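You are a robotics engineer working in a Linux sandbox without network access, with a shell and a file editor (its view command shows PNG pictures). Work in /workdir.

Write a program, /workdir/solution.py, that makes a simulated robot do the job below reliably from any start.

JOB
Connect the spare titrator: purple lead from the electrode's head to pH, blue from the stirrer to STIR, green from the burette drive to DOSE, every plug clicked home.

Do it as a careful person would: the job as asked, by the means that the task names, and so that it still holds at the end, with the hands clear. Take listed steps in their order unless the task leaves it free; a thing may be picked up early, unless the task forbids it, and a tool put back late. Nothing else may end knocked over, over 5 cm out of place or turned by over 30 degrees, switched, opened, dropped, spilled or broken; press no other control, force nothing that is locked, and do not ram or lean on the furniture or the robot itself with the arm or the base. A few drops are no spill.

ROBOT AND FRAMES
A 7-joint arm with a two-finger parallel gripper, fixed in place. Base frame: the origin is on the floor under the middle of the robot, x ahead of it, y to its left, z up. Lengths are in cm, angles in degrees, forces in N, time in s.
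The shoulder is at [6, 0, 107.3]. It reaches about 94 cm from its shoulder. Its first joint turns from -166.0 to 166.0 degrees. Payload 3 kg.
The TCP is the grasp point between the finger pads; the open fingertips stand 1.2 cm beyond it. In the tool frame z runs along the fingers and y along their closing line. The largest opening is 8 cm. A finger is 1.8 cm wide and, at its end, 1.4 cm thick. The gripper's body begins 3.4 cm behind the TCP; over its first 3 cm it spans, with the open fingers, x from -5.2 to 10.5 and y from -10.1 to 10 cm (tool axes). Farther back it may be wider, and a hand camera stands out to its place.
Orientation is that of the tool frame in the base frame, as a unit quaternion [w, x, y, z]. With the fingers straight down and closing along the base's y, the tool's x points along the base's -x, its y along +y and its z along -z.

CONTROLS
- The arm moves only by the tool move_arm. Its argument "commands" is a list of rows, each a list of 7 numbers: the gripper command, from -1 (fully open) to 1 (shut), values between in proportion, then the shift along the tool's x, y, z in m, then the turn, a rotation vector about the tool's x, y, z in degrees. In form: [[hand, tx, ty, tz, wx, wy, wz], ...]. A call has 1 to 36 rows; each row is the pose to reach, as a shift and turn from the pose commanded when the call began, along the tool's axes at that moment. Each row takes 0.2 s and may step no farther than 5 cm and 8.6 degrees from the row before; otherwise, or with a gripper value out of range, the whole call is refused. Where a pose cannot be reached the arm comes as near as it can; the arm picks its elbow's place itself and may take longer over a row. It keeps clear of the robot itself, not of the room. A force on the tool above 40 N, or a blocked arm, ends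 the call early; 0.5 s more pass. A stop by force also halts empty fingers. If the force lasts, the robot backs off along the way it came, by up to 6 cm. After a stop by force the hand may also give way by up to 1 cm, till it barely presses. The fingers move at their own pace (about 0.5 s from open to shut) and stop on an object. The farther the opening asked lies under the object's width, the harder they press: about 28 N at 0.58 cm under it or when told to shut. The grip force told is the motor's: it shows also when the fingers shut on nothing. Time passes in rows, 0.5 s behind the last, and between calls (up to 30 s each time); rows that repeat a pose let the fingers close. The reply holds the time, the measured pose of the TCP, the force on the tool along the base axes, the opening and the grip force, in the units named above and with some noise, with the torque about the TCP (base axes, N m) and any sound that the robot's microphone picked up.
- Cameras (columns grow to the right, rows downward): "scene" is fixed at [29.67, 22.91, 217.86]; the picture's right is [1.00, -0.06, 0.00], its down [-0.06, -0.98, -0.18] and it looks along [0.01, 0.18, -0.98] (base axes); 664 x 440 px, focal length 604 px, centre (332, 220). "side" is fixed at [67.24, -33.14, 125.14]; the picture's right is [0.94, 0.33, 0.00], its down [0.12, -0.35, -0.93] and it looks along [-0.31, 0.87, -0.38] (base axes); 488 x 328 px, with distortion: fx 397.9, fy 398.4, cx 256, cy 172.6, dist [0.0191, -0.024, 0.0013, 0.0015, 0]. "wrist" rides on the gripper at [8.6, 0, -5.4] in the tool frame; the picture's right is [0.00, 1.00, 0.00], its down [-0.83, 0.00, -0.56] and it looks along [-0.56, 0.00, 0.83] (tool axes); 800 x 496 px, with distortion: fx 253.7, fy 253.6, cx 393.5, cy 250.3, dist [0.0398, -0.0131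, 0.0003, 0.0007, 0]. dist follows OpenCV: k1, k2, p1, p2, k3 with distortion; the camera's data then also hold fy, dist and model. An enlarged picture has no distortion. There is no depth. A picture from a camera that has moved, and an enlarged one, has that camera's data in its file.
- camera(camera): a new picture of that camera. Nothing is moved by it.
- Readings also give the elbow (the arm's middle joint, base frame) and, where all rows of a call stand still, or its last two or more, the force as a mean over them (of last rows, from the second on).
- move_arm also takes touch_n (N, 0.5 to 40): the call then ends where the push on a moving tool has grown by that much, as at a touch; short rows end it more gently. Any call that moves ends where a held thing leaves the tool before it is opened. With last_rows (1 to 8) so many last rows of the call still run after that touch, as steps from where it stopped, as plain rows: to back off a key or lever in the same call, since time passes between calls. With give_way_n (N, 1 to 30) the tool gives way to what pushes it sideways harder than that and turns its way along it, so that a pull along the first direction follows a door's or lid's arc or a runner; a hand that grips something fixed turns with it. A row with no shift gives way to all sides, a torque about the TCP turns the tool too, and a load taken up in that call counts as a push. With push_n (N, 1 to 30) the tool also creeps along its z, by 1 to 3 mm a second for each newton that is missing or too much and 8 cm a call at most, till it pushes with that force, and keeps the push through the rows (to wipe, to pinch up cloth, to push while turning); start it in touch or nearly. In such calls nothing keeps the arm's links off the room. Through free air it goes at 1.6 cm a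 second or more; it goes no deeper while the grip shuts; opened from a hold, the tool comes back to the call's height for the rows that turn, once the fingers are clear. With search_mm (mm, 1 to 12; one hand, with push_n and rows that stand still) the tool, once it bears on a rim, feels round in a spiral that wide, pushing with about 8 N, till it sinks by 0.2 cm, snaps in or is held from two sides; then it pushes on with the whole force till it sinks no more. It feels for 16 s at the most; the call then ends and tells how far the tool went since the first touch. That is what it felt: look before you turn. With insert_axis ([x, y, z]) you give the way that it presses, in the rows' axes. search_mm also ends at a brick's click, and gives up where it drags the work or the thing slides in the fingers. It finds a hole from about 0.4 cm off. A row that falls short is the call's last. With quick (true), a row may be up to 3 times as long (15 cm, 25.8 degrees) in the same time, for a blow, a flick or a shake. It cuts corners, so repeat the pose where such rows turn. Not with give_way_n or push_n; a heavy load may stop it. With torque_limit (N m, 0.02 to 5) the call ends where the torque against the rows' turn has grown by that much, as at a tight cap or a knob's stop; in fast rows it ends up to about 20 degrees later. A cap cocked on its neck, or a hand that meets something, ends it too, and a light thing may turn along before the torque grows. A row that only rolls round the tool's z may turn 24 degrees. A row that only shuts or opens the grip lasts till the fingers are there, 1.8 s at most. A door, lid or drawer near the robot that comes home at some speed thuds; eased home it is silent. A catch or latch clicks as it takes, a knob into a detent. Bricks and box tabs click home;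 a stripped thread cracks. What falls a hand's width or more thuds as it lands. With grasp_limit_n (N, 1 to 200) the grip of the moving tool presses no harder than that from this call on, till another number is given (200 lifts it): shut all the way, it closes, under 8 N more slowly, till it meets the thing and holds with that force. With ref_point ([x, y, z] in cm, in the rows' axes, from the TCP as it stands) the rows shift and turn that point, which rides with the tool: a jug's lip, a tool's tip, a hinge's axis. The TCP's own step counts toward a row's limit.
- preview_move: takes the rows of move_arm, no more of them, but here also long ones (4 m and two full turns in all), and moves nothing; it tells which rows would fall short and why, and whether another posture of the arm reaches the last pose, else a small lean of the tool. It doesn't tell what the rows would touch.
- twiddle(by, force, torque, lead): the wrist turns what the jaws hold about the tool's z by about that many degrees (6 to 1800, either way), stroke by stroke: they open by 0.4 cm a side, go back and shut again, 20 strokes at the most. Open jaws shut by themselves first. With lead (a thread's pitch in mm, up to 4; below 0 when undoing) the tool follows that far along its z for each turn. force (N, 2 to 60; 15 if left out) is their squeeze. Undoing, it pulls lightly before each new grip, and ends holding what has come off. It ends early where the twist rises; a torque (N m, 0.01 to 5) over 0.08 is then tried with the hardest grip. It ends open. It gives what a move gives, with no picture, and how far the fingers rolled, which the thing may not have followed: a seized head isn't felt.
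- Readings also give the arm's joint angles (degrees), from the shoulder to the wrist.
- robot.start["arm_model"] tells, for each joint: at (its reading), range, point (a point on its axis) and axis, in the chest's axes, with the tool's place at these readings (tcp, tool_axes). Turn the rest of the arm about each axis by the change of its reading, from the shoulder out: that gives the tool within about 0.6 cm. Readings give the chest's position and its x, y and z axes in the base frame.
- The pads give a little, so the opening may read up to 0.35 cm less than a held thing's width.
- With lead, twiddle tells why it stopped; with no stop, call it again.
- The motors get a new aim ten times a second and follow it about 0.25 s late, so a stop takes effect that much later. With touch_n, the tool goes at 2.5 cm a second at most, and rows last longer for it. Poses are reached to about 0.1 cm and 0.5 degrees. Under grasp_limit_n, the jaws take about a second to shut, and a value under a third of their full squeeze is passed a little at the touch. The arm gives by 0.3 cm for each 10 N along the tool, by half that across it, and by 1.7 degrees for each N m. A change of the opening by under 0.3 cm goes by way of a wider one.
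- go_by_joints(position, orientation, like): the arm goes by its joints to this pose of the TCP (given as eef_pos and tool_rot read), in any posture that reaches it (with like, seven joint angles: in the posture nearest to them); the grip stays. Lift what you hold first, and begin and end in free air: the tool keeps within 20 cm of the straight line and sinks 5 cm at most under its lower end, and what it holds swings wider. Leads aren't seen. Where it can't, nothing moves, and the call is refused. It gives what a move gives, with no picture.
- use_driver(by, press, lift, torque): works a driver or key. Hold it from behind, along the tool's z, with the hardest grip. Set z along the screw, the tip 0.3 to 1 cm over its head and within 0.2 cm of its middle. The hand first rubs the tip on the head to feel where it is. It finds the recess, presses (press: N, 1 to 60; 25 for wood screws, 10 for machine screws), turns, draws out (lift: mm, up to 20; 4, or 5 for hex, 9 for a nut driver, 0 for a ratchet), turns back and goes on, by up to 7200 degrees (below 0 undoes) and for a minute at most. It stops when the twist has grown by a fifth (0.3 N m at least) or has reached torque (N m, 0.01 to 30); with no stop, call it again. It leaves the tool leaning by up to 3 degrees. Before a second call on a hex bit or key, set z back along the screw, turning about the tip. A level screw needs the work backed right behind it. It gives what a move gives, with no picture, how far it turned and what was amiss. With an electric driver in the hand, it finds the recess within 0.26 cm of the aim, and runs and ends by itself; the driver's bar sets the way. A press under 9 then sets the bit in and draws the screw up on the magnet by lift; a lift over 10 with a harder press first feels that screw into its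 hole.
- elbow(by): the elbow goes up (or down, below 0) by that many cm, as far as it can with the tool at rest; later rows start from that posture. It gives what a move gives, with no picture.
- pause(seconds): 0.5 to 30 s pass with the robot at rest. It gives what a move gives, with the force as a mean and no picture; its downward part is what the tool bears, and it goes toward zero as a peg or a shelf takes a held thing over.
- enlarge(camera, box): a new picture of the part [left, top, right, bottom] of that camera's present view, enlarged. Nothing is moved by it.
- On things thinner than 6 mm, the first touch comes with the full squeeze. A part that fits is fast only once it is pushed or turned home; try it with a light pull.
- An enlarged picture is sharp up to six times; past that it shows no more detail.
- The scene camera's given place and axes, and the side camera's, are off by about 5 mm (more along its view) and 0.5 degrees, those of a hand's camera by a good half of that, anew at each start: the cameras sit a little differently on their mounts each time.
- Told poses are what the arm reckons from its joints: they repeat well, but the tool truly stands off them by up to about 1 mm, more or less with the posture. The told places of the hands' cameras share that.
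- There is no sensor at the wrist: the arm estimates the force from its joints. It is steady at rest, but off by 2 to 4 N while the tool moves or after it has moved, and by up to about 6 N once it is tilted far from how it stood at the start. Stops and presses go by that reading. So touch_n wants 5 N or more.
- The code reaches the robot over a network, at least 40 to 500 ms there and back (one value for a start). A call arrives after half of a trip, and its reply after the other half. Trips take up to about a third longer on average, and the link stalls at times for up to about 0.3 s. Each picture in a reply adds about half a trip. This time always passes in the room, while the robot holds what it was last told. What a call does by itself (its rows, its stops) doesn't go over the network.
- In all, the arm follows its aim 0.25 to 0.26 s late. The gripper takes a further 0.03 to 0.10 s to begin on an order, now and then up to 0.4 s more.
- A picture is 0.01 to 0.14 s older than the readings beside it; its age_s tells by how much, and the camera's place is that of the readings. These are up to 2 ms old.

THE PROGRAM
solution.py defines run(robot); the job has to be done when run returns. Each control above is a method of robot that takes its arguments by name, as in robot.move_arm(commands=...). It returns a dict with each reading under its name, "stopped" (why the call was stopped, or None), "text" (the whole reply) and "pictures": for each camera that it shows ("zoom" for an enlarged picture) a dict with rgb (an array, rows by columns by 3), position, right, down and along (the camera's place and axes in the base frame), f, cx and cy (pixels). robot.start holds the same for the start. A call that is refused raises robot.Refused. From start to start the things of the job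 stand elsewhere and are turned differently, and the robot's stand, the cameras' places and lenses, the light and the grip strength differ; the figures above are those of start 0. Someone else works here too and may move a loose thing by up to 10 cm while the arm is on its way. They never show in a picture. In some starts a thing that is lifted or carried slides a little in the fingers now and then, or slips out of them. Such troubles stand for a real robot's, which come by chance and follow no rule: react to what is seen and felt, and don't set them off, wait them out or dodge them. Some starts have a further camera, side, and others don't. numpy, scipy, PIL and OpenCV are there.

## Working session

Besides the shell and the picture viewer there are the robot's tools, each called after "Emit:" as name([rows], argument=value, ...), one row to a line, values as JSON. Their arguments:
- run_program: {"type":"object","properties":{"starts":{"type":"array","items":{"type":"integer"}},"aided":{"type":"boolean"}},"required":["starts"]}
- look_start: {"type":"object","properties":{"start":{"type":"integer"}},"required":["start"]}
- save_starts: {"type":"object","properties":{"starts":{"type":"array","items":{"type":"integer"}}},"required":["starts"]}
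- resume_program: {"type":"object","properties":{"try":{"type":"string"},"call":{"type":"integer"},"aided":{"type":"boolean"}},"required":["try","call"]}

Start 0 reads:
clock: 0.0
eef_pos: [43.32, 2.88, 107.52]
tool_rot: [0.0, 0.0, 1.0, 0.0]
ft_force: [0.0, 0.0, 0.0]
ft_torque: [0.0, 0.0, 0.0]
grip_width: 8.0
grip_force: 0.0
joint angles: [3.2, -31.1, 1.2, 148.5, 0.7, 62.5, 3.9]
elbow: [-3.21, -0.32, 138.58]
chest position: [0.02, -0.01, 107.31]
chest axes: [[1.0, 0.0, 0.0], [0.0, 1.0, 0.0], [0.0, 0.0, 1.0]]
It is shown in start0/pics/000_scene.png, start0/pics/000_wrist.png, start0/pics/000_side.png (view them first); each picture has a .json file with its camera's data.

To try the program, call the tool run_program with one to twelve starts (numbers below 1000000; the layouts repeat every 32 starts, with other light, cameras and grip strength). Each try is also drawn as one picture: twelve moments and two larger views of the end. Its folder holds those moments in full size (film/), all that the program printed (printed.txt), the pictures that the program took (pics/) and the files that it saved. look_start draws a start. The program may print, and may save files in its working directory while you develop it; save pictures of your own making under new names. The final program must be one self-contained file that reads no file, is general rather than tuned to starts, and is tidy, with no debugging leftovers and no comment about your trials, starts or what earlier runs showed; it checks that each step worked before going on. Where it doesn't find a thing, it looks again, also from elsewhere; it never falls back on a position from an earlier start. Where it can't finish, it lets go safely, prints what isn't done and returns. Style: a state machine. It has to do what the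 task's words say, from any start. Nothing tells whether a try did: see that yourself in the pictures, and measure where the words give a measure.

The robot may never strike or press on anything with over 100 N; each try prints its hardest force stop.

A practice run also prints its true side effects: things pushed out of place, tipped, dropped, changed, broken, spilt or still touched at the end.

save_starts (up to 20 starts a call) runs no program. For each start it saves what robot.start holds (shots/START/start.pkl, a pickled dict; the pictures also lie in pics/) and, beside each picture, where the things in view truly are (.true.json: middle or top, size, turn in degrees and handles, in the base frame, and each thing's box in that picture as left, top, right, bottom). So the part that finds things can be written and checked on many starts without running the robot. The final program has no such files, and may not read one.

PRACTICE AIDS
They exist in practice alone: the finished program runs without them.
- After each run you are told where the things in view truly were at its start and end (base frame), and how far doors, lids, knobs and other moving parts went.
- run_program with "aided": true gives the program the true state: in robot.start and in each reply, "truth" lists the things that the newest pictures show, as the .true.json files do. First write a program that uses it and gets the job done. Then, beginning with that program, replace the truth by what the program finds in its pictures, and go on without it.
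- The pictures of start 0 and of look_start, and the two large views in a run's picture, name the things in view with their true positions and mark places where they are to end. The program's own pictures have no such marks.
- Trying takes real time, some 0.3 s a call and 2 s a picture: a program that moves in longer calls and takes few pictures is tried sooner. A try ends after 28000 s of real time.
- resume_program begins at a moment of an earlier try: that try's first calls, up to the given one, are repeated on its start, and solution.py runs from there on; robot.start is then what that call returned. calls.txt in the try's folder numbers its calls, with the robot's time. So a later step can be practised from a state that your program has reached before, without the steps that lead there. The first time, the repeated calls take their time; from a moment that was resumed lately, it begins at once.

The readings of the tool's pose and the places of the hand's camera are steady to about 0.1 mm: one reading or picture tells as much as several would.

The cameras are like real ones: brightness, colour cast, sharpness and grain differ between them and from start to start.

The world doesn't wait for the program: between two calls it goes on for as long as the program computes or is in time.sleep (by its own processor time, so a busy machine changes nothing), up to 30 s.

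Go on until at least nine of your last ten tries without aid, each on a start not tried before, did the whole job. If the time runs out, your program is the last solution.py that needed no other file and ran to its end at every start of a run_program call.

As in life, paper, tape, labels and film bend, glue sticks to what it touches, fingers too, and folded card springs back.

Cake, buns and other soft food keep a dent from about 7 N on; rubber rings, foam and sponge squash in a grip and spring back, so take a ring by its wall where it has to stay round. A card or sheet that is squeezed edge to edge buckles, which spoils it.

```bash
cd /workdir; ls -laR . | head -50; for f in start0/pics/*.json; do echo $f; cat $f; echo; done; nproc; free -g; python3 -c "import cv2, numpy, scipy; print(cv2.__version__, numpy.__version__, scipy.__version__)"; pip list 2>/dev/null
```

```text
.:
total 16
drwxr-xr-x  4 agent agent 4096 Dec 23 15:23 .
drwxr-xr-x 22 root  root  4096 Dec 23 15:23 ..
drwxr-xr-x  2 agent agent 4096 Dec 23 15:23 pics
drwxr-xr-x  3 agent agent 4096 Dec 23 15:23 start0

./pics:
total 8
drwxr-xr-x 2 agent agent 4096 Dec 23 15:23 .
drwxr-xr-x 4 agent agent 4096 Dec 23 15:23 ..

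./start0:
total 12
drwxr-xr-x 3 agent agent 4096 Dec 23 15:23 .
drwxr-xr-x 4 agent agent 4096 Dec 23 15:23 ..
drwxr-xr-x 2 agent agent 4096 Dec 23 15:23 pics

./start0/pics:
total 1076
drwxr-xr-x 2 agent agent   4096 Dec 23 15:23 .
drwxr-xr-x 3 agent agent   4096 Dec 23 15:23 ..
-rw-r--r-- 1 agent agent    196 Jan  1  1970 000_scene.json
-rw-r--r-- 1 agent agent 386781 Jan  1  1970 000_scene.png
-rw-r--r-- 1 agent agent    271 Jan  1  1970 000_side.json
-rw-r--r-- 1 agent agent 214129 Jan  1  1970 000_side.png
-rw-r--r-- 1 agent agent    272 Jan  1  1970 000_wrist.json
-rw-r--r-- 1 agent agent 471438 Jan  1  1970 000_wrist.png
start0/pics/000_scene.json
{"position": [29.67, 22.91, 217.86], "right": [0.9982, -0.0603, 0.0], "down": [-0.0593, -0.9819, -0.1798], "along": [0.0108, 0.1795, -0.9837], "f": 604.4, "cx": 332.0, "cy": 220.0, "age_s": 0.123}
start0/pics/000_side.json
{"position": [67.24, -33.14, 125.14], "right": [0.9429, 0.3331, 0.0], "down": [0.125, -0.3539, -0.9269], "along": [-0.3088, 0.874, -0.3753], "f": 397.9, "cx": 256.0, "cy": 172.6, "fy": 398.4, "dist": [0.0191, -0.024, 0.0013, 0.0015, 0], "model": "radial", "age_s": 0.095}
start0/pics/000_wrist.json
{"position": [34.71, 2.92, 112.94], "right": [-0.0002, 1.0, -0.0003], "down": [0.8273, 0.0003, 0.5618], "along": [0.5618, -0.0002, -0.8273], "f": 253.7, "cx": 393.5, "cy": 250.3, "fy": 253.6, "dist": [0.0398, -0.0131, 0.0003, 0.0007, 0], "model": "radial", "age_s": 0.035}
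2
               total        used        free      shared  buff/cache   available
Mem:               3           0           3           0           0           3
Swap:              0           0           0
4.12.0 2.3.5 1.16.1
```

View /workdir/start0/pics/000_scene.png

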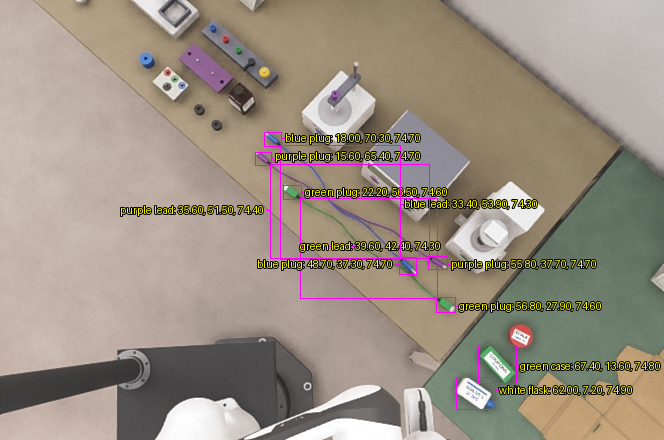

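View /workdir/start0/pics/000_wrist.png

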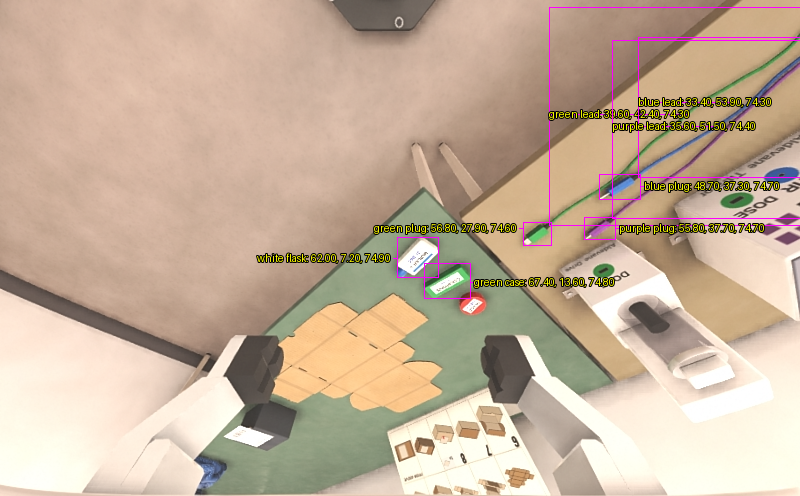

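View /workdir/start0/pics/000_side.png

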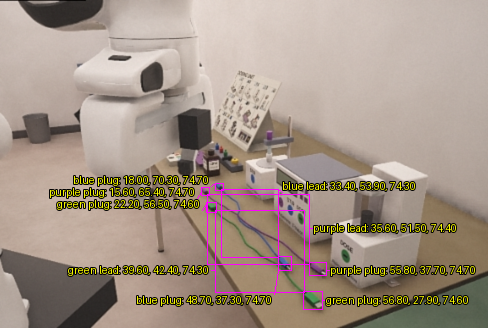

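Emit:
save_starts(starts=[0,1,2,3,4,5,6,7,8,9,10,11,12,13,14,15,16,17,18,19])

```text
shots/0: start.pkl, pics/000_scene.true.json, pics/000_wrist.true.json, pics/000_side.true.json
shots/1: start.pkl, pics/000_scene.true.json, pics/000_wrist.true.json, pics/000_side.true.json
shots/2: start.pkl, pics/000_scene.true.json, pics/000_wrist.true.json, pics/000_side.true.json
shots/3: start.pkl, pics/000_scene.true.json, pics/000_wrist.true.json, pics/000_side.true.json
shots/4: start.pkl, pics/000_scene.true.json, pics/000_wrist.true.json, pics/000_side.true.json
shots/5: start.pkl, pics/000_scene.true.json, pics/000_wrist.true.json, pics/000_side.true.json
shots/6: start.pkl, pics/000_scene.true.json, pics/000_wrist.true.json, pics/000_side.true.json
shots/7: start.pkl, pics/000_scene.true.json, pics/000_wrist.true.json, pics/000_side.true.json
shots/8: start.pkl, pics/000_scene.true.json, pics/000_wrist.true.json, pics/000_side.true.json
shots/9: start.pkl, pics/000_scene.true.json, pics/000_wrist.true.json, pics/000_side.true.json
shots/10: start.pkl, pics/000_scene.true.json, pics/000_wrist.true.json, pics/000_side.true.json
shots/11: start.pkl, pics/000_scene.true.json, pics/000_wrist.true.json, pics/000_side.true.json
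shots/12: start.pkl, pics/000_scene.true.json, pics/000_wrist.true.json, pics/000_side.true.json
shots/13: start.pkl, pics/000_scene.true.json, pics/000_wrist.true.json, pics/000_side.true.json
shots/14: start.pkl, pics/000_scene.true.json, pics/000_wrist.true.json, pics/000_side.true.json
shots/15: start.pkl, pics/000_scene.true.json, pics/000_wrist.true.json, pics/000_side.true.json
shots/16: start.pkl, pics/000_scene.true.json, pics/000_wrist.true.json, pics/000_side.true.json
shots/17: start.pkl, pics/000_scene.true.json, pics/000_wrist.true.json, pics/000_side.true.json
shots/18: start.pkl, pics/000_scene.true.json, pics/000_wrist.true.json, pics/000_side.true.json
shots/19: start.pkl, pics/000_scene.true.json, pics/000_wrist.true.json, pics/000_side.true.json
```

Emit:
look_start(start=1)

```text
clock: 0.0
eef_pos: [-4.62, 46.66, 114.8]
tool_rot: [0.001, 0.0, 1.0, 0.0]
ft_force: [0.0, 0.0, 0.0]
ft_torque: [0.0, 0.0, 0.0]
grip_width: 8.01
grip_force: 0.1
joint angles: [51.5, -21.6, 45.1, 122.8, 15.7, 73.5, 89.9]
elbow: [-2.51, -1.19, 138.8]
chest position: [-0.01, -0.0, 107.3]
chest axes: [[1.0, 0.0002, 0.0], [-0.0002, 1.0, 0.0], [0.0, 0.0, 1.0]]
pictures: runs/002_start1/pics/000_scene.png, runs/002_start1/pics/000_wrist.png, runs/002_start1/pics/000_side.png
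```

```bash
cd /workdir; ls -R shots/0; cat shots/0/pics/000_scene.true.json; echo; cat shots/0/pics/000_side.true.json; echo; python3 -c "
import pickle
d=pickle.load(open('shots/0/start.pkl','rb'))
for k,v in d.items():
    if k=='pictures':
        for c,p in v.items(): print(c,{a:(b if a!='rgb' else b.shape) for a,b in p.items()})
    else: print(k,v)
"
```

```text
shots/0:
pics
start.pkl

shots/0/pics:
000_scene.json
000_scene.png
000_scene.true.json
000_side.json
000_side.png
000_side.true.json
000_wrist.json
000_wrist.png
000_wrist.true.json
{"time_s": 0.0, "things": [{"name": "green lead", "centre": [39.6, 42.4, 74.3], "corners": [[55.1, 29.3, 74.6], [55.1, 29.3, 74.6], [24.0, 55.1, 74.6], [24.0, 55.1, 74.6]], "top_z": 74.6, "box": [300, 198, 437, 298]}, {"name": "green plug", "centre": [22.2, 56.5, 74.6], "size": [1.7, 1.3, 4.9], "yaw": 50.0, "tilt": 90, "foot_top_z": [74.0, 75.3], "box": [283, 185, 301, 199]}, {"name": "green plug", "centre": [56.8, 27.9, 74.6], "size": [1.7, 1.3, 4.9], "yaw": -130.0, "tilt": 90, "foot_top_z": [74.0, 75.3], "box": [436, 297, 455, 312]}, {"name": "blue lead", "centre": [33.4, 53.9, 74.3], "corners": [[47.0, 39.2, 74.7], [19.8, 68.6, 74.7], [19.8, 68.6, 74.7], [47.0, 39.2, 74.7]], "top_z": 74.7, "box": [280, 145, 400, 259]}, {"name": "blue plug", "centre": [18.0, 70.3, 74.7], "size": [1.4, 1.4, 5.4], "yaw": 47.0, "tilt": 90, "foot_top_z": [73.9, 75.4], "box": [264, 132, 281, 146]}, {"name": "blue plug", "centre": [48.7, 37.3, 74.7], "size": [1.4, 1.4, 5.4], "yaw": -137.0, "tilt": 90, "foot_top_z": [74.0, 75.4], "box": [399, 257, 416, 274]}, {"name": "purple lead", "centre": [35.6, 51.5, 74.4], "corners": [[54.0, 39.0, 74.7], [54.0, 39.0, 74.7], [17.2, 63.9, 74.7], [17.2, 63.9, 74.7]], "top_z": 74.7, "box": [270, 164, 429, 258]},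 {"name": "purple plug", "centre": [15.6, 65.4, 74.7], "size": [1.4, 1.4, 5.0], "yaw": 46.0, "tilt": 90, "foot_top_z": [73.9, 75.4], "box": [255, 152, 271, 165]}, {"name": "purple plug", "centre": [55.8, 37.7, 74.7], "size": [1.4, 1.4, 5.0], "yaw": -125.0, "tilt": 90, "foot_top_z": [73.9, 75.5], "box": [428, 256, 447, 269]}, {"name": "white flask", "centre": [62.0, 7.2, 74.9], "size": [8.6, 4.2, 1.9], "yaw": -37.0, "tilt": 0, "foot_top_z": [74.0, 75.9], "box": [456, 377, 495, 409]}, {"name": "green case", "centre": [67.4, 13.6, 74.8], "size": [8.5, 3.6, 1.7], "yaw": -51.0, "tilt": 0, "foot_top_z": [74.0, 75.7], "box": [478, 345, 516, 383]}]}
{"time_s": 0.0, "things": [{"name": "green lead", "centre": [39.6, 42.4, 74.3], "corners": [[55.1, 29.3, 74.6], [55.1, 29.3, 74.6], [24.0, 55.1, 74.6], [24.0, 55.1, 74.6]], "top_z": 74.6, "box": [215, 210, 304, 292]}, {"name": "green plug", "centre": [22.2, 56.5, 74.6], "size": [1.7, 1.3, 4.9], "yaw": 50.0, "tilt": 90, "foot_top_z": [74.0, 75.3], "box": [206, 202, 216, 212]}, {"name": "green plug", "centre": [56.8, 27.9, 74.6], "size": [1.7, 1.3, 4.9], "yaw": -130.0, "tilt": 90, "foot_top_z": [74.0, 75.3], "box": [303, 291, 322, 309]}, {"name": "blue lead", "centre": [33.4, 53.9, 74.3], "corners": [[47.0, 39.2, 74.7], [19.8, 68.6, 74.7], [19.8, 68.6, 74.7], [47.0, 39.2, 74.7]], "top_z": 74.7, "box": [221, 189, 278, 257]}, {"name": "blue plug", "centre": [18.0, 70.3, 74.7], "size": [1.4, 1.4, 5.4], "yaw": 47.0, "tilt": 90, "foot_top_z": [73.9, 75.4], "box": [215, 183, 223, 190]}, {"name": "blue plug", "centre": [48.7, 37.3, 74.7], "size": [1.4, 1.4, 5.4], "yaw": -137.0, "tilt": 90, "foot_top_z": [74.0, 75.4], "box": [278, 256, 291, 270]}, {"name": "purple lead", "centre": [35.6, 51.5, 74.4], "corners": [[54.0, 39.0, 74.7], [54.0, 39.0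, 74.7], [17.2, 63.9, 74.7], [17.2, 63.9, 74.7]], "top_z": 74.7, "box": [207, 194, 309, 264]}, {"name": "purple plug", "centre": [15.6, 65.4, 74.7], "size": [1.4, 1.4, 5.0], "yaw": 46.0, "tilt": 90, "foot_top_z": [73.9, 75.4], "box": [201, 187, 209, 195]}, {"name": "purple plug", "centre": [55.8, 37.7, 74.7], "size": [1.4, 1.4, 5.0], "yaw": -125.0, "tilt": 90, "foot_top_z": [73.9, 75.5], "box": [309, 262, 326, 275]}, {"name": "white flask", "centre": [62.0, 7.2, 74.9], "size": [8.6, 4.2, 1.9], "yaw": -37.0, "tilt": 0, "foot_top_z": [74.0, 75.9]}, {"name": "green case", "centre": [67.4, 13.6, 74.8], "size": [8.5, 3.6, 1.7], "yaw": -51.0, "tilt": 0, "foot_top_z": [74.0, 75.7]}]}
stopped None
text clock: 0.0
eef_pos: [43.32, 2.88, 107.52]
tool_rot: [0.0, 0.0, 1.0, 0.0]
ft_force: [0.0, 0.0, 0.0]
ft_torque: [0.0, 0.0, 0.0]
grip_width: 8.0
grip_force: 0.0
joint angles: [3.2, -31.1, 1.2, 148.5, 0.7, 62.5, 3.9]
elbow: [-3.21, -0.32, 138.58]
chest position: [0.02, -0.01, 107.31]
chest axes: [[1.0, 0.0, 0.0], [0.0, 1.0, 0.0], [0.0, 0.0, 1.0]]
clock 0.0
eef_pos [43.32, 2.88, 107.52]
tool_rot [0.0, 0.0, 1.0, 0.0]
ft_force [0.0, 0.0, 0.0]
ft_torque [0.0, 0.0, 0.0]
grip_width 8.0
grip_force 0.0
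joint angles [3.2, -31.1, 1.2, 148.5, 0.7, 62.5, 3.9]
elbow [-3.21, -0.32, 138.58]
chest position [0.02, -0.01, 107.31]
chest axes [[1.0, 0.0, 0.0], [0.0, 1.0, 0.0], [0.0, 0.0, 1.0]]
scene {'position': array([ 29.67,  22.91, 217.86]), 'right': array([ 0.9982, -0.0603,  0.    ]), 'down': array([-0.0593, -0.9819, -0.1798]), 'along': array([ 0.0108,  0.1795, -0.9837]), 'f': 604.4, 'cx': 332.0, 'cy': 220.0, 'age_s': 0.123, 'rgb': (440, 664, 3)}
wrist {'position': array([ 34.71,   2.92, 112.94]), 'right': array([-2.e-04,  1.e+00, -3.e-04]), 'down': array([8.273e-01, 3.000e-04, 5.618e-01]), 'along': array([ 5.618e-01, -2.000e-04, -8.273e-01]), 'f': 253.7, 'cx': 393.5, 'cy': 250.3, 'fy': 253.6, 'dist': array([ 0.0398, -0.0131,  0.0003,  0.0007,  0.    ]), 'model': 'radial', 'age_s': 0.035, 'rgb': (496, 800, 3)}
side {'position': array([ 67.24, -33.14, 125.14]), 'right': array([0.9429, 0.3331, 0.    ]), 'down': array([ 0.125 , -0.3539, -0.9269]), 'along': array([-0.3088,  0.874 , -0.3753]), 'f': 397.9, 'cx': 256.0, 'cy': 172.6, 'fy': 398.4, 'dist': array([ 0.0191, -0.024 ,  0.0013,  0.0015,  0.    ]), 'model': 'radial', 'age_s': 0.095, 'rgb': (328, 488, 3)}
arm_model {'at': [3.16, -31.08, 1.18, 148.54, 0.67, 62.53, 3.88], 'range': [[-164.0, 164.0], [-99.0, 99.0], [-164.0, 164.0], [6.0, 174.0], [-164.0, 164.0], [-33.0, 179.0], [-209.0, 119.0]], 'point': [[6.0, 0.0, 0.0], [6.0, 0.0, 0.0], [-10.29, -0.9, 27.06], [-3.24, -0.34, 31.32], [34.54, 2.31, 20.93], [34.54, 2.31, 20.93], [43.32, 2.9, 10.23]], 'axis': [[0.0, 0.0, 1.0], [-0.0552, 0.9985, 0.0], [-0.5155, -0.0285, 0.8564], [-0.0728, 0.9973, -0.0106], [0.8853, 0.0597, -0.4612], [-0.0674, 0.9977, -0.0002], [0.0001, -0.0002, -1.0]], 'slides': [False, False, False, False, False, False, False], 'tcp': [43.32, 2.89, 0.23], 'tool_axes':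 [[-1.0, 0.0002, -0.0001], [0.0002, 1.0, -0.0002], [0.0001, -0.0002, -1.0]]}
```

Emit:
save_starts(starts=[20,21,22,23,24,25,26,27,28,29,30,31])

```text
shots/20: start.pkl, pics/000_scene.true.json, pics/000_wrist.true.json, pics/000_side.true.json
shots/21: start.pkl, pics/000_scene.true.json, pics/000_wrist.true.json, pics/000_side.true.json
shots/22: start.pkl, pics/000_scene.true.json, pics/000_wrist.true.json, pics/000_side.true.json
shots/23: start.pkl, pics/000_scene.true.json, pics/000_wrist.true.json, pics/000_side.true.json
shots/24: start.pkl, pics/000_scene.true.json, pics/000_wrist.true.json, pics/000_side.true.json
shots/25: start.pkl, pics/000_scene.true.json, pics/000_wrist.true.json, pics/000_side.true.json
shots/26: start.pkl, pics/000_scene.true.json, pics/000_wrist.true.json, pics/000_side.true.json
shots/27: start.pkl, pics/000_scene.true.json, pics/000_wrist.true.json, pics/000_side.true.json
shots/28: start.pkl, pics/000_scene.true.json, pics/000_wrist.true.json, pics/000_side.true.json
shots/29: start.pkl, pics/000_scene.true.json, pics/000_wrist.true.json, pics/000_side.true.json
shots/30: start.pkl, pics/000_scene.true.json, pics/000_wrist.true.json, pics/000_side.true.json
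shots/31: start.pkl, pics/000_scene.true.json, pics/000_wrist.true.json, pics/000_side.true.json
```

```bash
cd /workdir; mkdir -p dev view; cat > dev/sheet.py <<'E'
import pickle, numpy as np, cv2, sys
for part in range(4):
    ims=[]
    for s in range(part*8,part*8+8):
        d=pickle.load(open(f'shots/{s}/start.pkl','rb'))
        im=d['pictures']['scene']['rgb'][:,:,::-1].copy()
        print(s,im.shape,d['eef_pos'],d['pictures']['scene']['position'],d['pictures']['scene']['f'],list(d['pictures']),d['pictures']['wrist']['rgb'].shape,d['pictures']['wrist']['f'], d['chest position'])
        im=cv2.resize(im,(664,440))
        cv2.putText(im,str(s),(5,25),0,1,(0,0,255),2)
        ims.append(im)
    ims.append(np.zeros_like(ims[0]))
    cv2.imwrite(f'view/sheet{part}.png',np.vstack([np.hstack(ims[i*3:i*3+3]) for i in range(3)]))
E
python3 dev/sheet.py
```

```text
0 (440, 664, 3) [43.32, 2.88, 107.52] [ 29.67  22.91 217.86] 604.4 ['scene', 'wrist', 'side'] (496, 800, 3) 253.7 [0.02, -0.01, 107.31]
1 (440, 664, 3) [-4.62, 46.66, 114.8] [-54.66  32.59 110.  ] 598.9 ['scene', 'wrist', 'side'] (496, 800, 3) 253.7 [-0.01, -0.0, 107.3]
2 (440, 664, 3) [31.54, 36.88, 111.85] [ 22.38  75.67 210.59] 604.4 ['scene', 'wrist', 'side'] (496, 800, 3) 253.7 [-0.02, -0.01, 107.3]
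3 (440, 664, 3) [45.59, 20.09, 112.51] [ 56.55 -35.73 110.78] 537.2 ['scene', 'wrist', 'side'] (496, 800, 3) 253.7 [0.01, -0.0, 107.31]
4 (440, 664, 3) [31.6, 46.19, 110.89] [-51.57  43.99 113.07] 604.4 ['scene', 'wrist', 'side'] (496, 800, 3) 253.7 [-0.01, -0.0, 107.29]
5 (440, 664, 3) [14.25, 37.59, 113.68] [-50.7   32.59 122.25] 604.4 ['scene', 'wrist', 'side'] (496, 800, 3) 253.7 [0.01, -0.01, 107.31]
6 (440, 664, 3) [35.09, 33.39, 109.18] [ 38.89  37.23 181.02] 407.7 ['scene', 'wrist', 'side'] (496, 800, 3) 253.7 [0.01, 0.01, 107.31]
7 (440, 664, 3) [41.64, 16.8, 110.76] [ 16.2   42.37 180.04] 490.4 ['scene', 'wrist', 'side'] (496, 800, 3) 253.7 [0.01, -0.0, 107.32]
8 (440, 664, 3) [25.87, 49.62, 114.93] [-49.15  44.55 128.21] 604.4 ['scene', 'wrist', 'side'] (496, 800, 3) 253.7 [0.01, 0.02, 107.29]
9 (440, 664, 3) [41.72, 24.79, 114.14] [ 24.9   45.45 178.39] 578.4 ['scene', 'wrist', 'side'] (496, 800, 3) 253.7 [0.0, -0.01, 107.29]
10 (440, 664, 3) [54.51, 3.79, 113.97] [ 71.65  37.88 214.4 ] 604.4 ['scene', 'wrist', 'side'] (496, 800, 3) 253.7 [-0.01, 0.01, 107.31]
11 (440, 664, 3) [40.06, -26.81, 110.17] [ -7.06 -61.74 114.19] 604.4 ['scene', 'wrist', 'side'] (496, 800, 3) 253.7 [-0.01, -0.01, 107.3]
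12 (440, 664, 3) [37.61, 6.92, 114.12] [ 21.51  28.06 216.7 ] 604.4 ['scene', 'wrist', 'side'] (496, 800, 3) 253.7 [0.0, 0.0, 107.29]
13 (440, 664, 3) [25.26, 49.96, 116.49] [ 47.74  43.24 180.24] 522.2 ['scene', 'wrist', 'side'] (496, 800, 3) 253.7 [0.01, 0.02, 107.32]
14 (440, 664, 3) [39.69, 10.4, 110.74] [ 54.82   1.7  185.47] 569.3 ['scene', 'wrist', 'side'] (496, 800, 3) 253.7 [-0.01, 0.0, 107.3]
15 (440, 664, 3) [15.2, 38.91, 108.48] [-48.34  40.21 122.91] 604.4 ['scene', 'wrist', 'side'] (496, 800, 3) 253.7 [-0.01, 0.01, 107.29]
16 (440, 664, 3) [42.64, 33.75, 113.17] [ 10.88  75.25 119.03] 584.8 ['scene', 'wrist', 'side'] (496, 800, 3) 253.7 [0.01, 0.01, 107.29]
17 (440, 664, 3) [18.66, 33.49, 111.52] [  1.37  67.74 176.22] 483.7 ['scene', 'wrist', 'side'] (496, 800, 3) 253.7 [0.01, -0.01, 107.31]
18 (440, 664, 3) [4.93, 53.0, 118.39] [ 20.98  27.95 183.45] 440.0 ['scene', 'wrist', 'side'] (496, 800, 3) 253.7 [-0.01, -0.0, 107.29]
19 (440, 664, 3) [28.57, 37.54, 116.39] [ 15.78  75.25 179.09] 487.4 ['scene', 'wrist', 'side'] (496, 800, 3) 253.7 [0.01, 0.01, 107.31]
20 (440, 664, 3) [4.09, 44.87, 117.32] [ 15.22   0.38 212.45] 604.4 ['scene', 'wrist', 'side'] (496, 800, 3) 253.7 [0.0, 0.01, 107.3]
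21 (440, 664, 3) [44.74, 0.38, 114.99] [ 52.93   8.4  177.17] 474.4 ['scene', 'wrist', 'side'] (496, 800, 3) 253.7 [0.0, 0.01, 107.3]
22 (440, 664, 3) [49.27, 26.59, 113.85] [ 62.96 -30.1  112.31] 555.4 ['scene', 'wrist', 'side'] (496, 800, 3) 253.7 [0.02, 0.01, 107.3]
23 (440, 664, 3) [17.52, 37.62, 111.83] [ 15.22  49.41 179.07] 451.9 ['scene', 'wrist', 'side'] (496, 800, 3) 253.7 [0.01, -0.0, 107.32]
24 (440, 664, 3) [3.8, 53.29, 107.64] [-54.2   52.37 112.26] 604.4 ['scene', 'wrist', 'side'] (496, 800, 3) 253.7 [0.0, 0.01, 107.3]
25 (440, 664, 3) [-3.97, 48.37, 112.81] [  4.38   8.65 179.81] 424.2 ['scene', 'wrist', 'side'] (496, 800, 3) 253.7 [0.01, -0.01, 107.3]
26 (440, 664, 3) [35.19, 24.18, 117.86] [ 24.04 -25.74 212.66] 570.7 ['scene', 'wrist', 'side'] (496, 800, 3) 253.7 [0.01, -0.01, 107.29]
27 (440, 664, 3) [38.31, -12.82, 108.07] [ 27.22  12.61 177.43] 434.9 ['scene', 'wrist', 'side'] (496, 800, 3) 253.7 [-0.0, -0.01, 107.3]
28 (440, 664, 3) [45.68, 23.46, 116.59] [ 60.65  -1.7  180.11] 502.5 ['scene', 'wrist', 'side'] (496, 800, 3) 253.7 [0.01, -0.01, 107.28]
29 (440, 664, 3) [-3.48, 48.4, 109.37] [  2.86  37.42 183.49] 548.7 ['scene', 'wrist', 'side'] (496, 800, 3) 253.7 [-0.01, 0.01, 107.29]
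30 (440, 664, 3) [37.24, -28.69, 108.28] [ 39.42  23.27 181.41] 486.7 ['scene', 'wrist', 'side'] (496, 800, 3) 253.7 [0.01, 0.01, 107.3]
31 (440, 664, 3) [50.75, -3.36, 114.97] [ 59.79  17.65 177.71] 532.2 ['scene', 'wrist', 'side'] (496, 800, 3) 253.7 [-0.0, -0.0, 107.3]
```

View /workdir/view/sheet0.png

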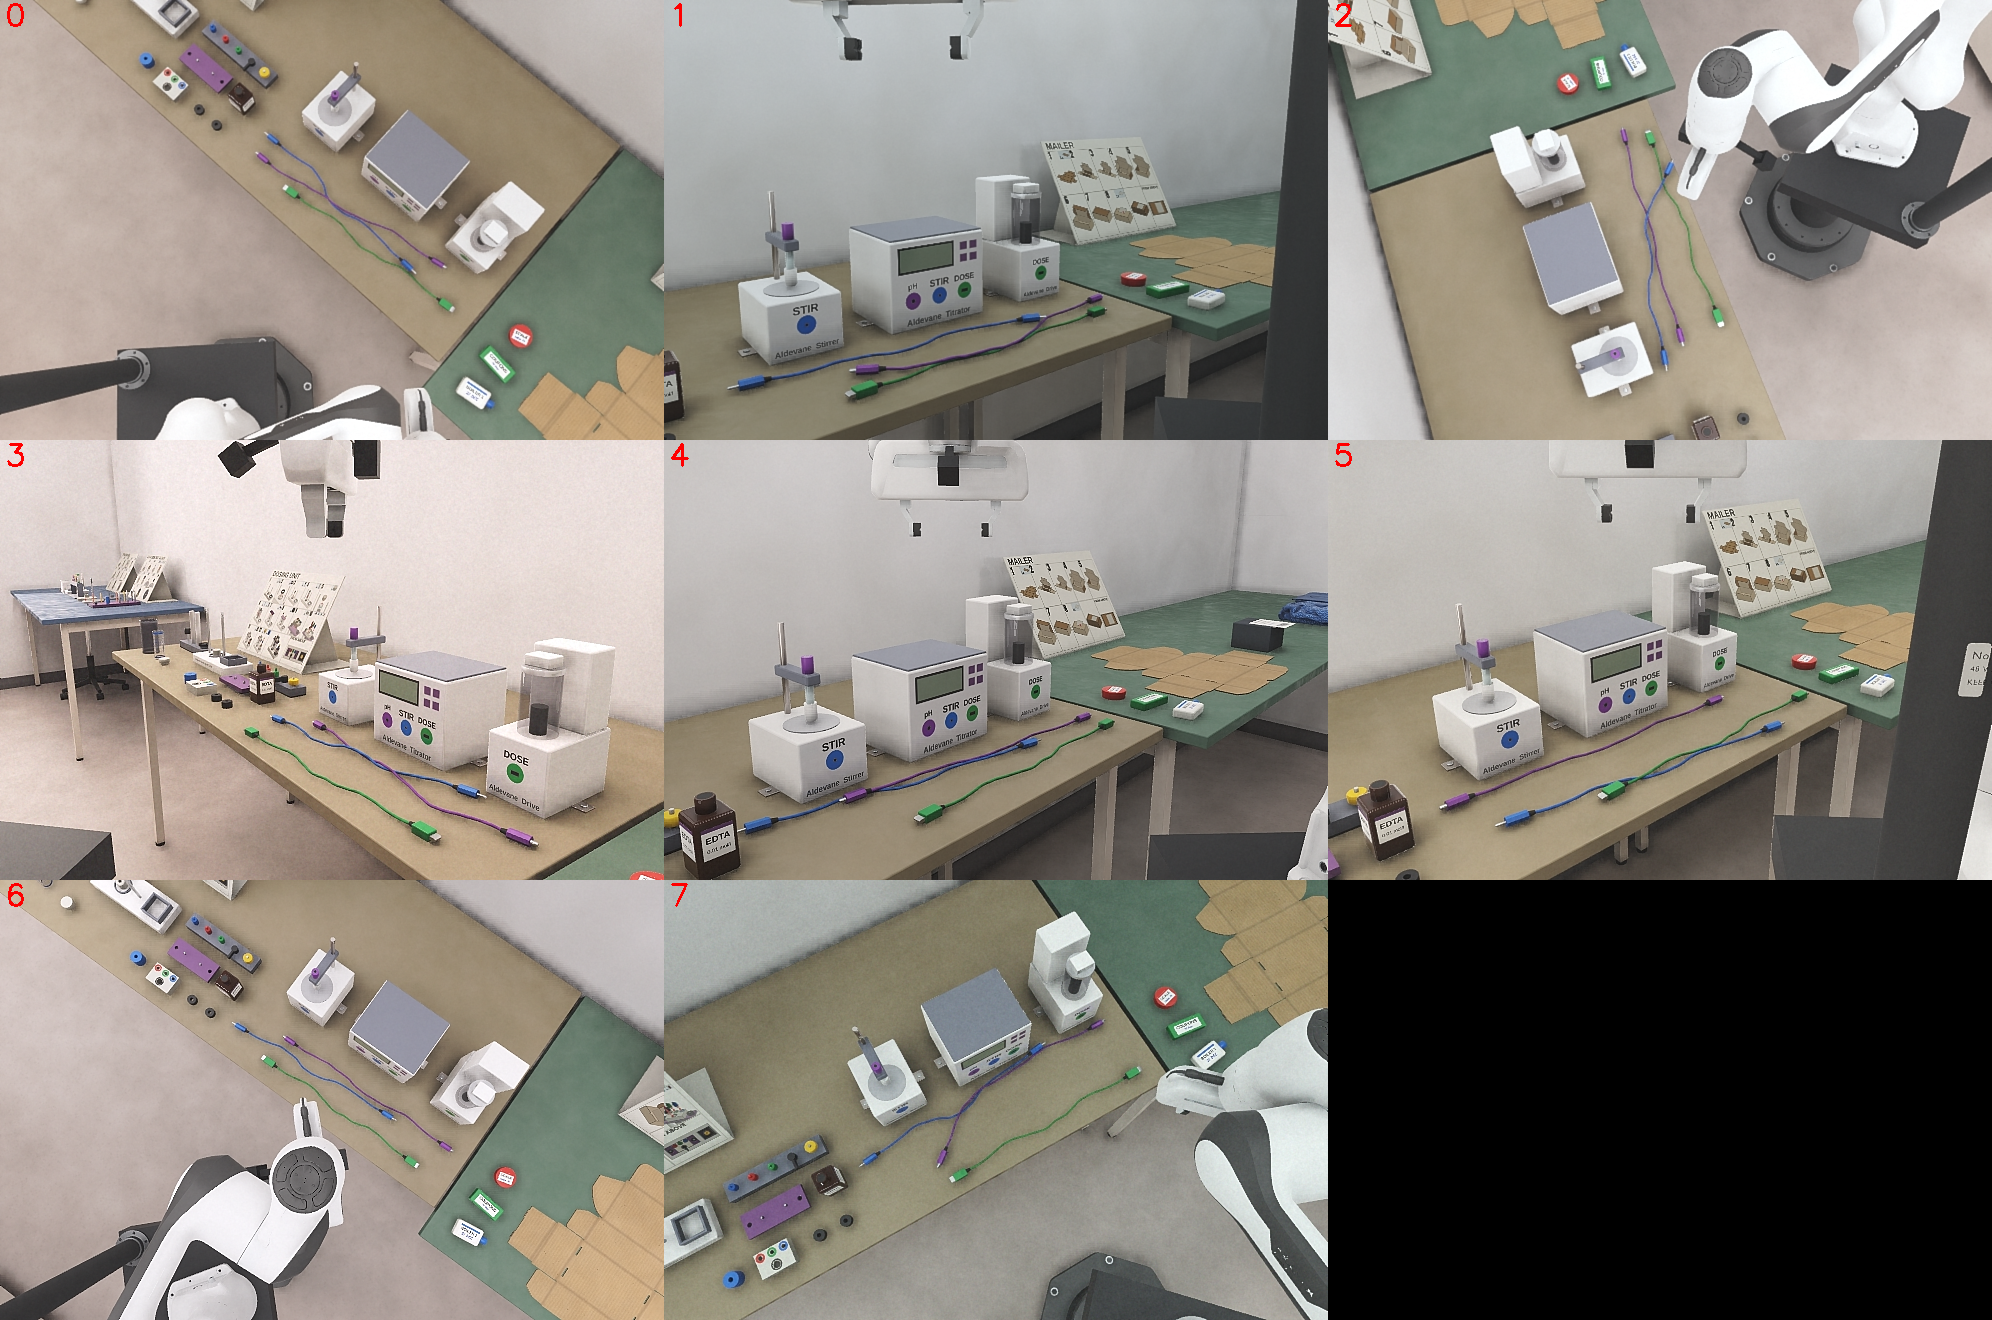

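View /workdir/view/sheet1.png

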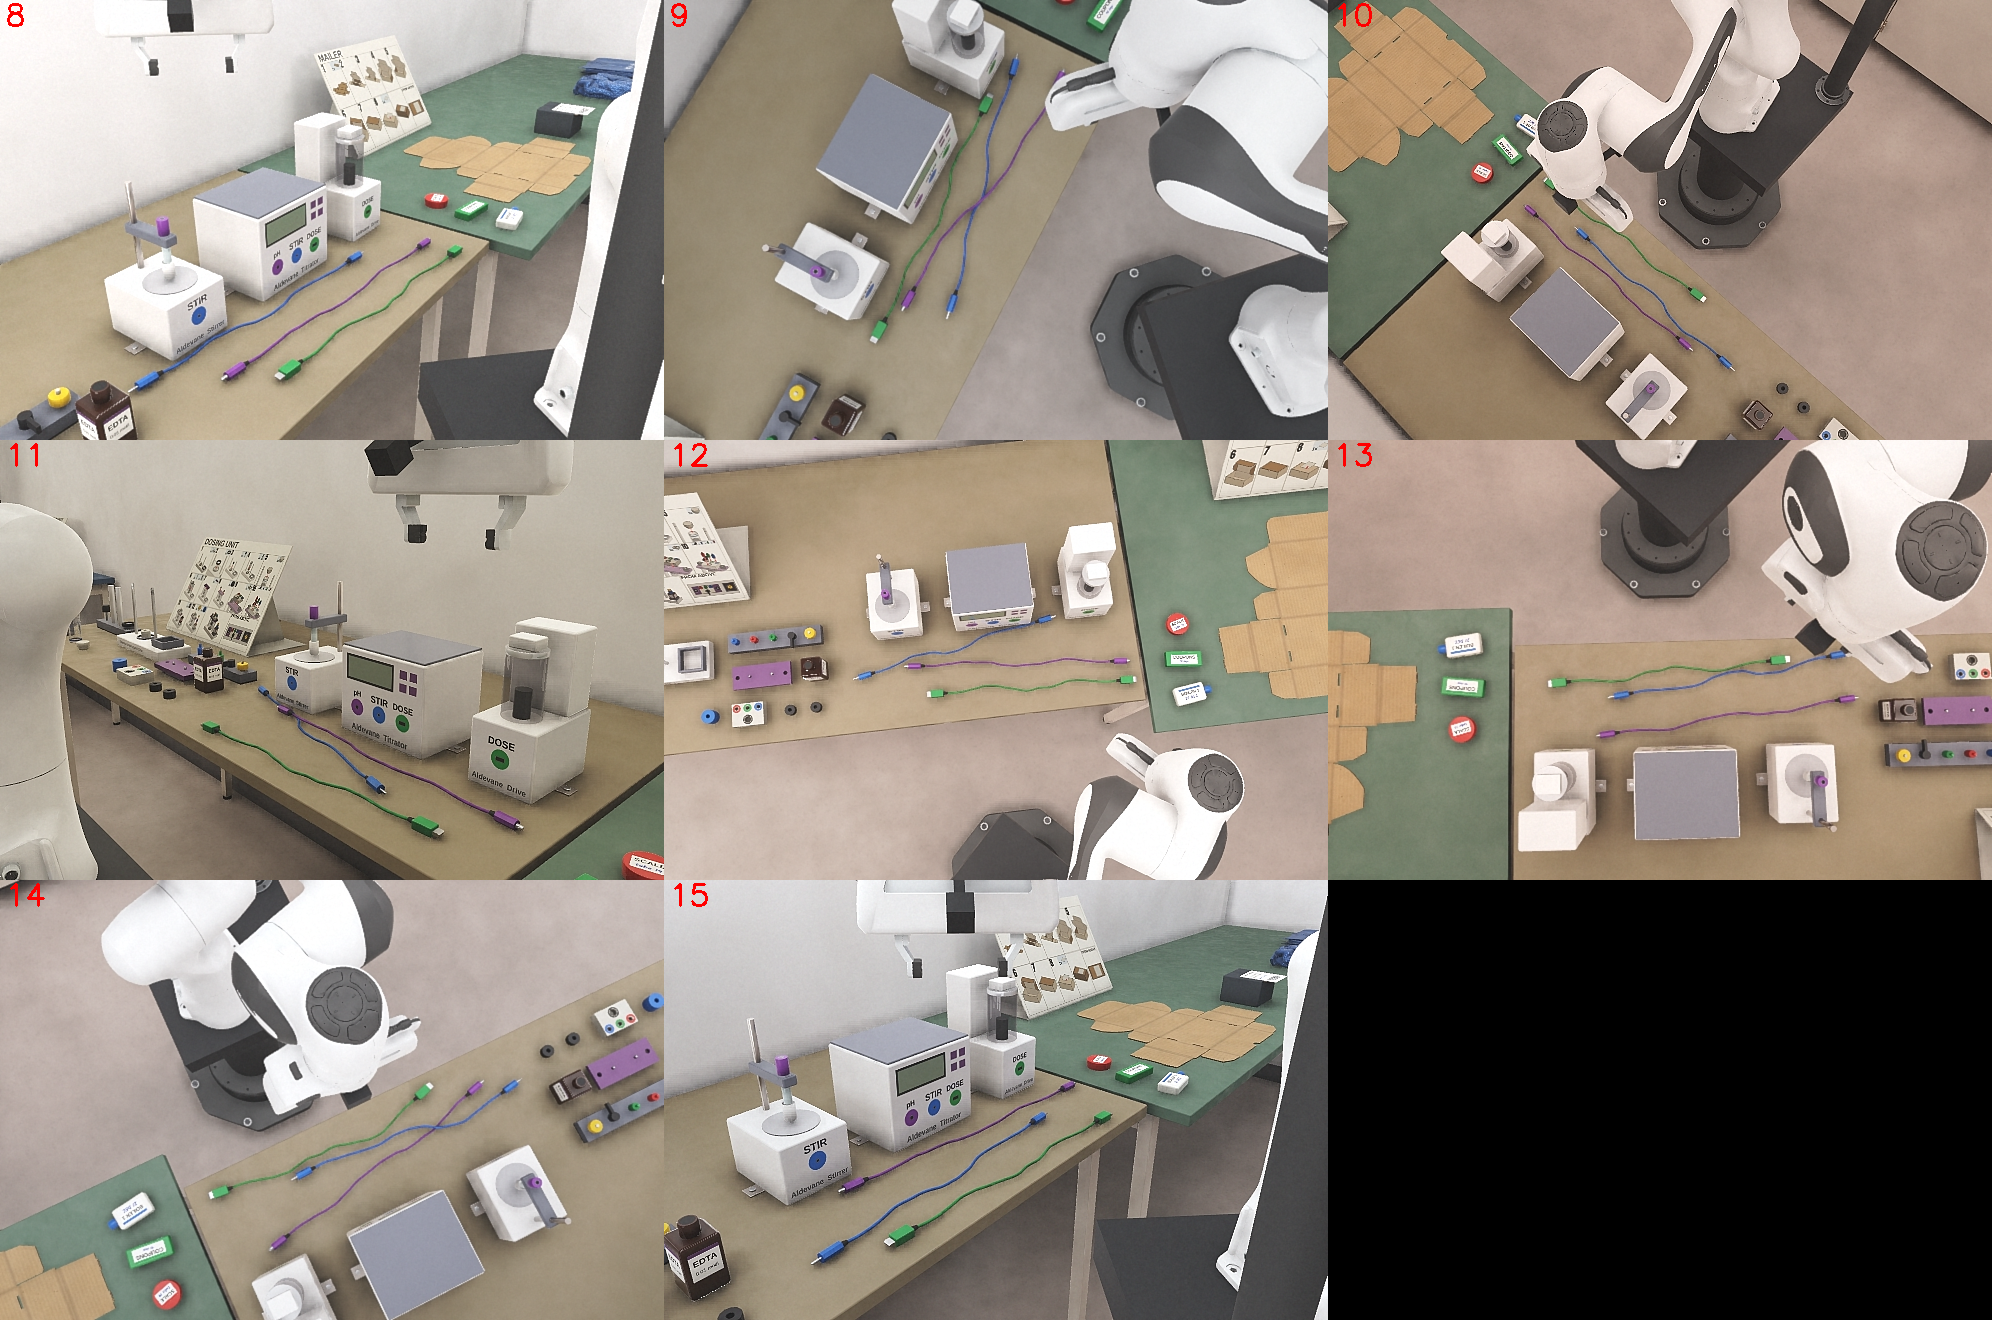

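```bash
cd /workdir; cat > dev/truths.py <<'E'
import json,glob,numpy as np
names=set()
for s in range(32):
    T={}
    for f in glob.glob(f'shots/{s}/pics/*.true.json'):
        for t in json.load(open(f))['things']:
            names.add(t['name'])
            if 'plug' in t['name']: T[(t['name'],tuple(t['centre']))]=t
    print(s,' | '.join(f"{k[0][0]} {k[1]} {t['yaw']:.0f}" for k,t in sorted(T.items())))
print(names)
E
python3 dev/truths.py
```

```text
0 b (18.0, 70.3, 74.7) 47 | b (48.7, 37.3, 74.7) -137 | g (22.2, 56.5, 74.6) 50 | g (56.8, 27.9, 74.6) -130 | p (15.6, 65.4, 74.7) 46 | p (55.8, 37.7, 74.7) -125
1 b (12.2, 73.2, 74.7) 41 | b (41.2, 38.8, 74.7) -154 | g (12.5, 57.9, 74.6) 48 | g (46.0, 28.0, 74.6) -132 | p (18.2, 59.5, 74.7) 17 | p (53.0, 27.9, 74.7) -129
2 b (24.8, 70.0, 74.7) 36 | b (41.8, 29.3, 74.7) -180 | g (17.8, 56.7, 74.6) 44 | g (49.0, 24.4, 74.6) -136 | p (23.7, 64.0, 74.7) 40 | p (55.0, 26.3, 74.7) -141
3 b (25.7, 66.5, 74.7) -126 | b (62.6, 40.1, 74.7) 58 | g (23.0, 58.3, 74.6) 48 | g (56.2, 28.1, 74.6) -132 | p (35.0, 64.2, 74.7) -136 | p (67.9, 28.6, 74.7) 55
4 b (19.3, 70.6, 74.7) 35 | b (45.7, 33.7, 74.7) -145 | g (21.8, 49.1, 74.6) 47 | g (54.7, 18.5, 74.6) -133 | p (27.1, 59.7, 74.7) 40 | p (58.4, 22.1, 74.7) -140
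5 b (13.0, 55.2, 74.7) 37 | b (40.4, 19.0, 74.7) -143 | g (20.1, 43.3, 74.7) 47 | g (52.9, 12.7, 74.6) -133 | p (16.4, 64.1, 74.7) 43 | p (50.1, 28.6, 74.7) -137
6 b (18.8, 69.3, 74.7) 50 | b (53.6, 40.1, 74.7) -130 | g (25.2, 58.9, 74.6) 46 | g (57.3, 27.5, 74.6) -134 | p (31.4, 63.5, 74.7) 46 | p (66.9, 29.8, 74.7) -134
7 b (25.0, 74.3, 74.7) 52 | b (59.8, 45.8, 74.7) -127 | g (27.2, 54.3, 74.6) 47 | g (59.8, 23.4, 74.6) -133 | p (29.8, 59.2, 74.7) 84 | p (69.4, 33.9, 74.7) -134
8 b (17.8, 59.3, 74.7) 41 | b (47.4, 24.9, 74.7) -139 | g (17.3, 39.9, 74.6) 41 | g (46.6, 5.9, 74.6) -139 | p (18.1, 47.4, 74.7) 41 | p (50.5, 10.8, 74.7) -139
9 b (26.8, 54.0, 74.7) 54 | b (65.5, 30.1, 74.7) -123 | g (26.5, 67.3, 74.6) 45 | g (59.9, 37.4, 74.6) -133 | p (30.1, 61.0, 74.7) 44 | p (60.4, 22.9, 74.7) -133
10 b (55.0, 41.6, 74.7) 0 | b (55.3, -3.8, 74.7) -180 | g (47.7, 26.3, 74.6) 5 | g (51.3, -18.4, 74.6) -175 | p (58.1, 31.8, 74.7) 2 | p (59.5, -17.1, 74.7) -178
11 b (48.5, -9.8, 74.7) 164 | b (61.0, 33.8, 74.7) -16 | g (42.8, 23.8, 74.6) 3 | g (45.3, -21.1, 74.6) -177 | p (53.9, -27.0, 74.7) 176 | p (57.3, 21.9, 74.7) -3
12 b (20.7, 67.0, 74.7) 56 | b (58.4, 41.8, 74.7) -124 | g (28.1, 50.7, 74.6) 43 | g (58.5, 17.7, 74.6) -137 | p (29.9, 59.1, 74.7) 40 | p (61.3, 21.6, 74.7) -140
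13 b (13.3, 61.0, 74.7) 54 | b (50.1, 34.4, 74.7) -126 | g (22.8, 52.8, 74.6) 49 | g (56.9, 23.6, 74.6) -131 | p (19.1, 68.2, 74.7) 52 | p (57.5, 38.0, 74.7) -128
14 b (46.5, -0.5, 74.7) -178 | b (48.9, 44.4, 74.7) 9 | g (42.3, 27.8, 74.6) 16 | g (42.7, -16.5, 74.6) 174 | p (46.1, 37.6, 74.7) 15 | p (56.3, -10.2, 74.7) -168
15 b (11.3, 55.5, 74.7) 48 | b (45.2, 25.4, 74.7) -132 | g (14.1, 47.0, 74.6) 43 | g (44.8, 14.2, 74.6) -137 | p (26.0, 54.7, 74.7) 41 | p (58.3, 17.9, 74.7) -139
16 b (60.8, 34.2, 74.7) 11 | b (61.0, -11.0, 74.7) 175 | g (48.5, 24.2, 74.6) 0 | g (48.7, -20.7, 74.6) -180 | p (58.6, -24.4, 74.7) 177 | p (58.9, 24.3, 74.7) 9
17 b (11.2, 74.8, 74.7) 48 | b (44.7, 44.7, 74.7) -133 | g (12.4, 56.9, 74.6) 50 | g (46.8, 28.0, 74.6) -130 | p (21.0, 68.4, 74.7) 39 | p (52.6, 32.0, 74.7) -132
18 b (16.5, 71.7, 74.7) 51 | b (43.7, 36.3, 74.7) -134 | g (15.5, 51.5, 74.6) 45 | g (47.0, 19.5, 74.6) -135 | p (13.9, 67.2, 74.7) 48 | p (51.9, 36.5, 74.7) -130
19 b (13.3, 73.3, 74.7) 39 | b (40.2, 36.7, 74.7) -138 | g (12.2, 54.6, 74.6) 45 | g (44.0, 23.0, 74.6) -135 | p (7.0, 67.5, 74.7) 45 | p (46.2, 39.3, 74.7) -131
20 b (11.8, 64.0, 74.7) 38 | b (39.7, 28.2, 74.7) -142 | g (17.1, 47.2, 74.6) 40 | g (45.9, 12.8, 74.6) -140 | p (22.8, 54.5, 74.7) 44 | p (56.7, 19.2, 74.7) -136
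21 b (23.1, 67.0, 74.7) 35 | b (49.3, 30.0, 74.7) -144 | g (22.4, 44.8, 74.6) 51 | g (57.3, 16.5, 74.6) -129 | p (17.7, 52.0, 74.7) 59 | p (59.8, 27.1, 74.7) -121
22 b (7.2, 68.6, 74.7) 60 | b (46.4, 46.0, 74.7) -126 | g (10.5, 56.7, 74.6) 48 | g (43.8, 26.6, 74.6) -132 | p (20.4, 65.8, 74.7) 31 | p (52.4, 28.7, 74.7) -136
23 b (20.2, 74.4, 74.7) 44 | b (51.7, 41.7, 74.7) -136 | g (26.0, 57.0, 74.6) 51 | g (61.0, 28.9, 74.6) -129 | p (27.4, 70.6, 74.7) 48 | p (63.8, 37.9, 74.7) -132
24 b (9.2, 73.1, 74.7) 45 | b (41.1, 40.8, 74.7) -136 | g (17.9, 56.9, 74.6) 52 | g (53.1, 29.0, 74.6) -128 | p (15.0, 73.9, 74.7) 43 | p (48.7, 38.4, 74.7) -137
25 b (3.1, 72.3, 74.7) 45 | b (35.1, 40.1, 74.7) -135 | g (5.1, 53.4, 74.6) 39 | g (33.6, 18.7, 74.6) -141 | p (-0.1, 66.8, 74.7) 47 | p (35.6, 33.3, 74.7) -133
26 b (43.1, -1.2, 74.7) 172 | b (49.1, 43.8, 74.7) -8 | g (38.8, 29.2, 74.6) 3 | g (40.9, -15.6, 74.6) -177 | p (47.0, -3.3, 74.7) 172 | p (53.8, 45.2, 74.7) -8
27 b (50.9, 35.2, 74.7) 8 | b (57.7, -9.5, 74.7) 180 | g (54.8, -20.2, 74.6) -179 | g (55.6, 24.7, 74.6) -1 | p (63.4, 37.3, 74.7) 0 | p (63.8, -11.7, 74.7) -180
28 b (55.8, 49.1, 74.7) 8 | b (68.7, 6.5, 74.7) -140 | g (53.4, 38.6, 74.6) 2 | g (55.3, -6.2, 74.6) -178 | p (60.5, -13.2, 74.7) 178 | p (61.9, 35.7, 74.7) 0
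29 b (-1.3, 66.5, 74.7) 51 | b (32.9, 37.6, 74.7) -143 | g (7.5, 51.6, 74.6) 49 | g (41.5, 22.2, 74.6) -131 | p (6.6, 59.2, 74.7) 78 | p (44.1, 30.3, 74.7) -125
30 b (62.3, 38.5, 74.7) 5 | b (66.0, -6.7, 74.7) -175 | g (58.6, 31.4, 74.6) 2 | g (60.3, -13.5, 74.6) -178 | p (68.7, 30.5, 74.7) 5 | p (72.7, -18.3, 74.7) -175
31 b (56.8, 31.2, 74.7) 2 | b (57.8, -14.2, 74.7) 176 | g (54.4, 19.7, 74.6) 5 | g (59.9, -24.9, 74.6) -173 | p (61.0, 26.5, 74.7) 4 | p (64.3, -22.3, 74.7) -176
{'head thumb nut', 'blue plug', 'purple plug', 'green case', 'square titrant bottle', 'green lead', 'tin', 'white flask', 'vent filter', 'purple lead', 'green plug', 'blue lead'}
```

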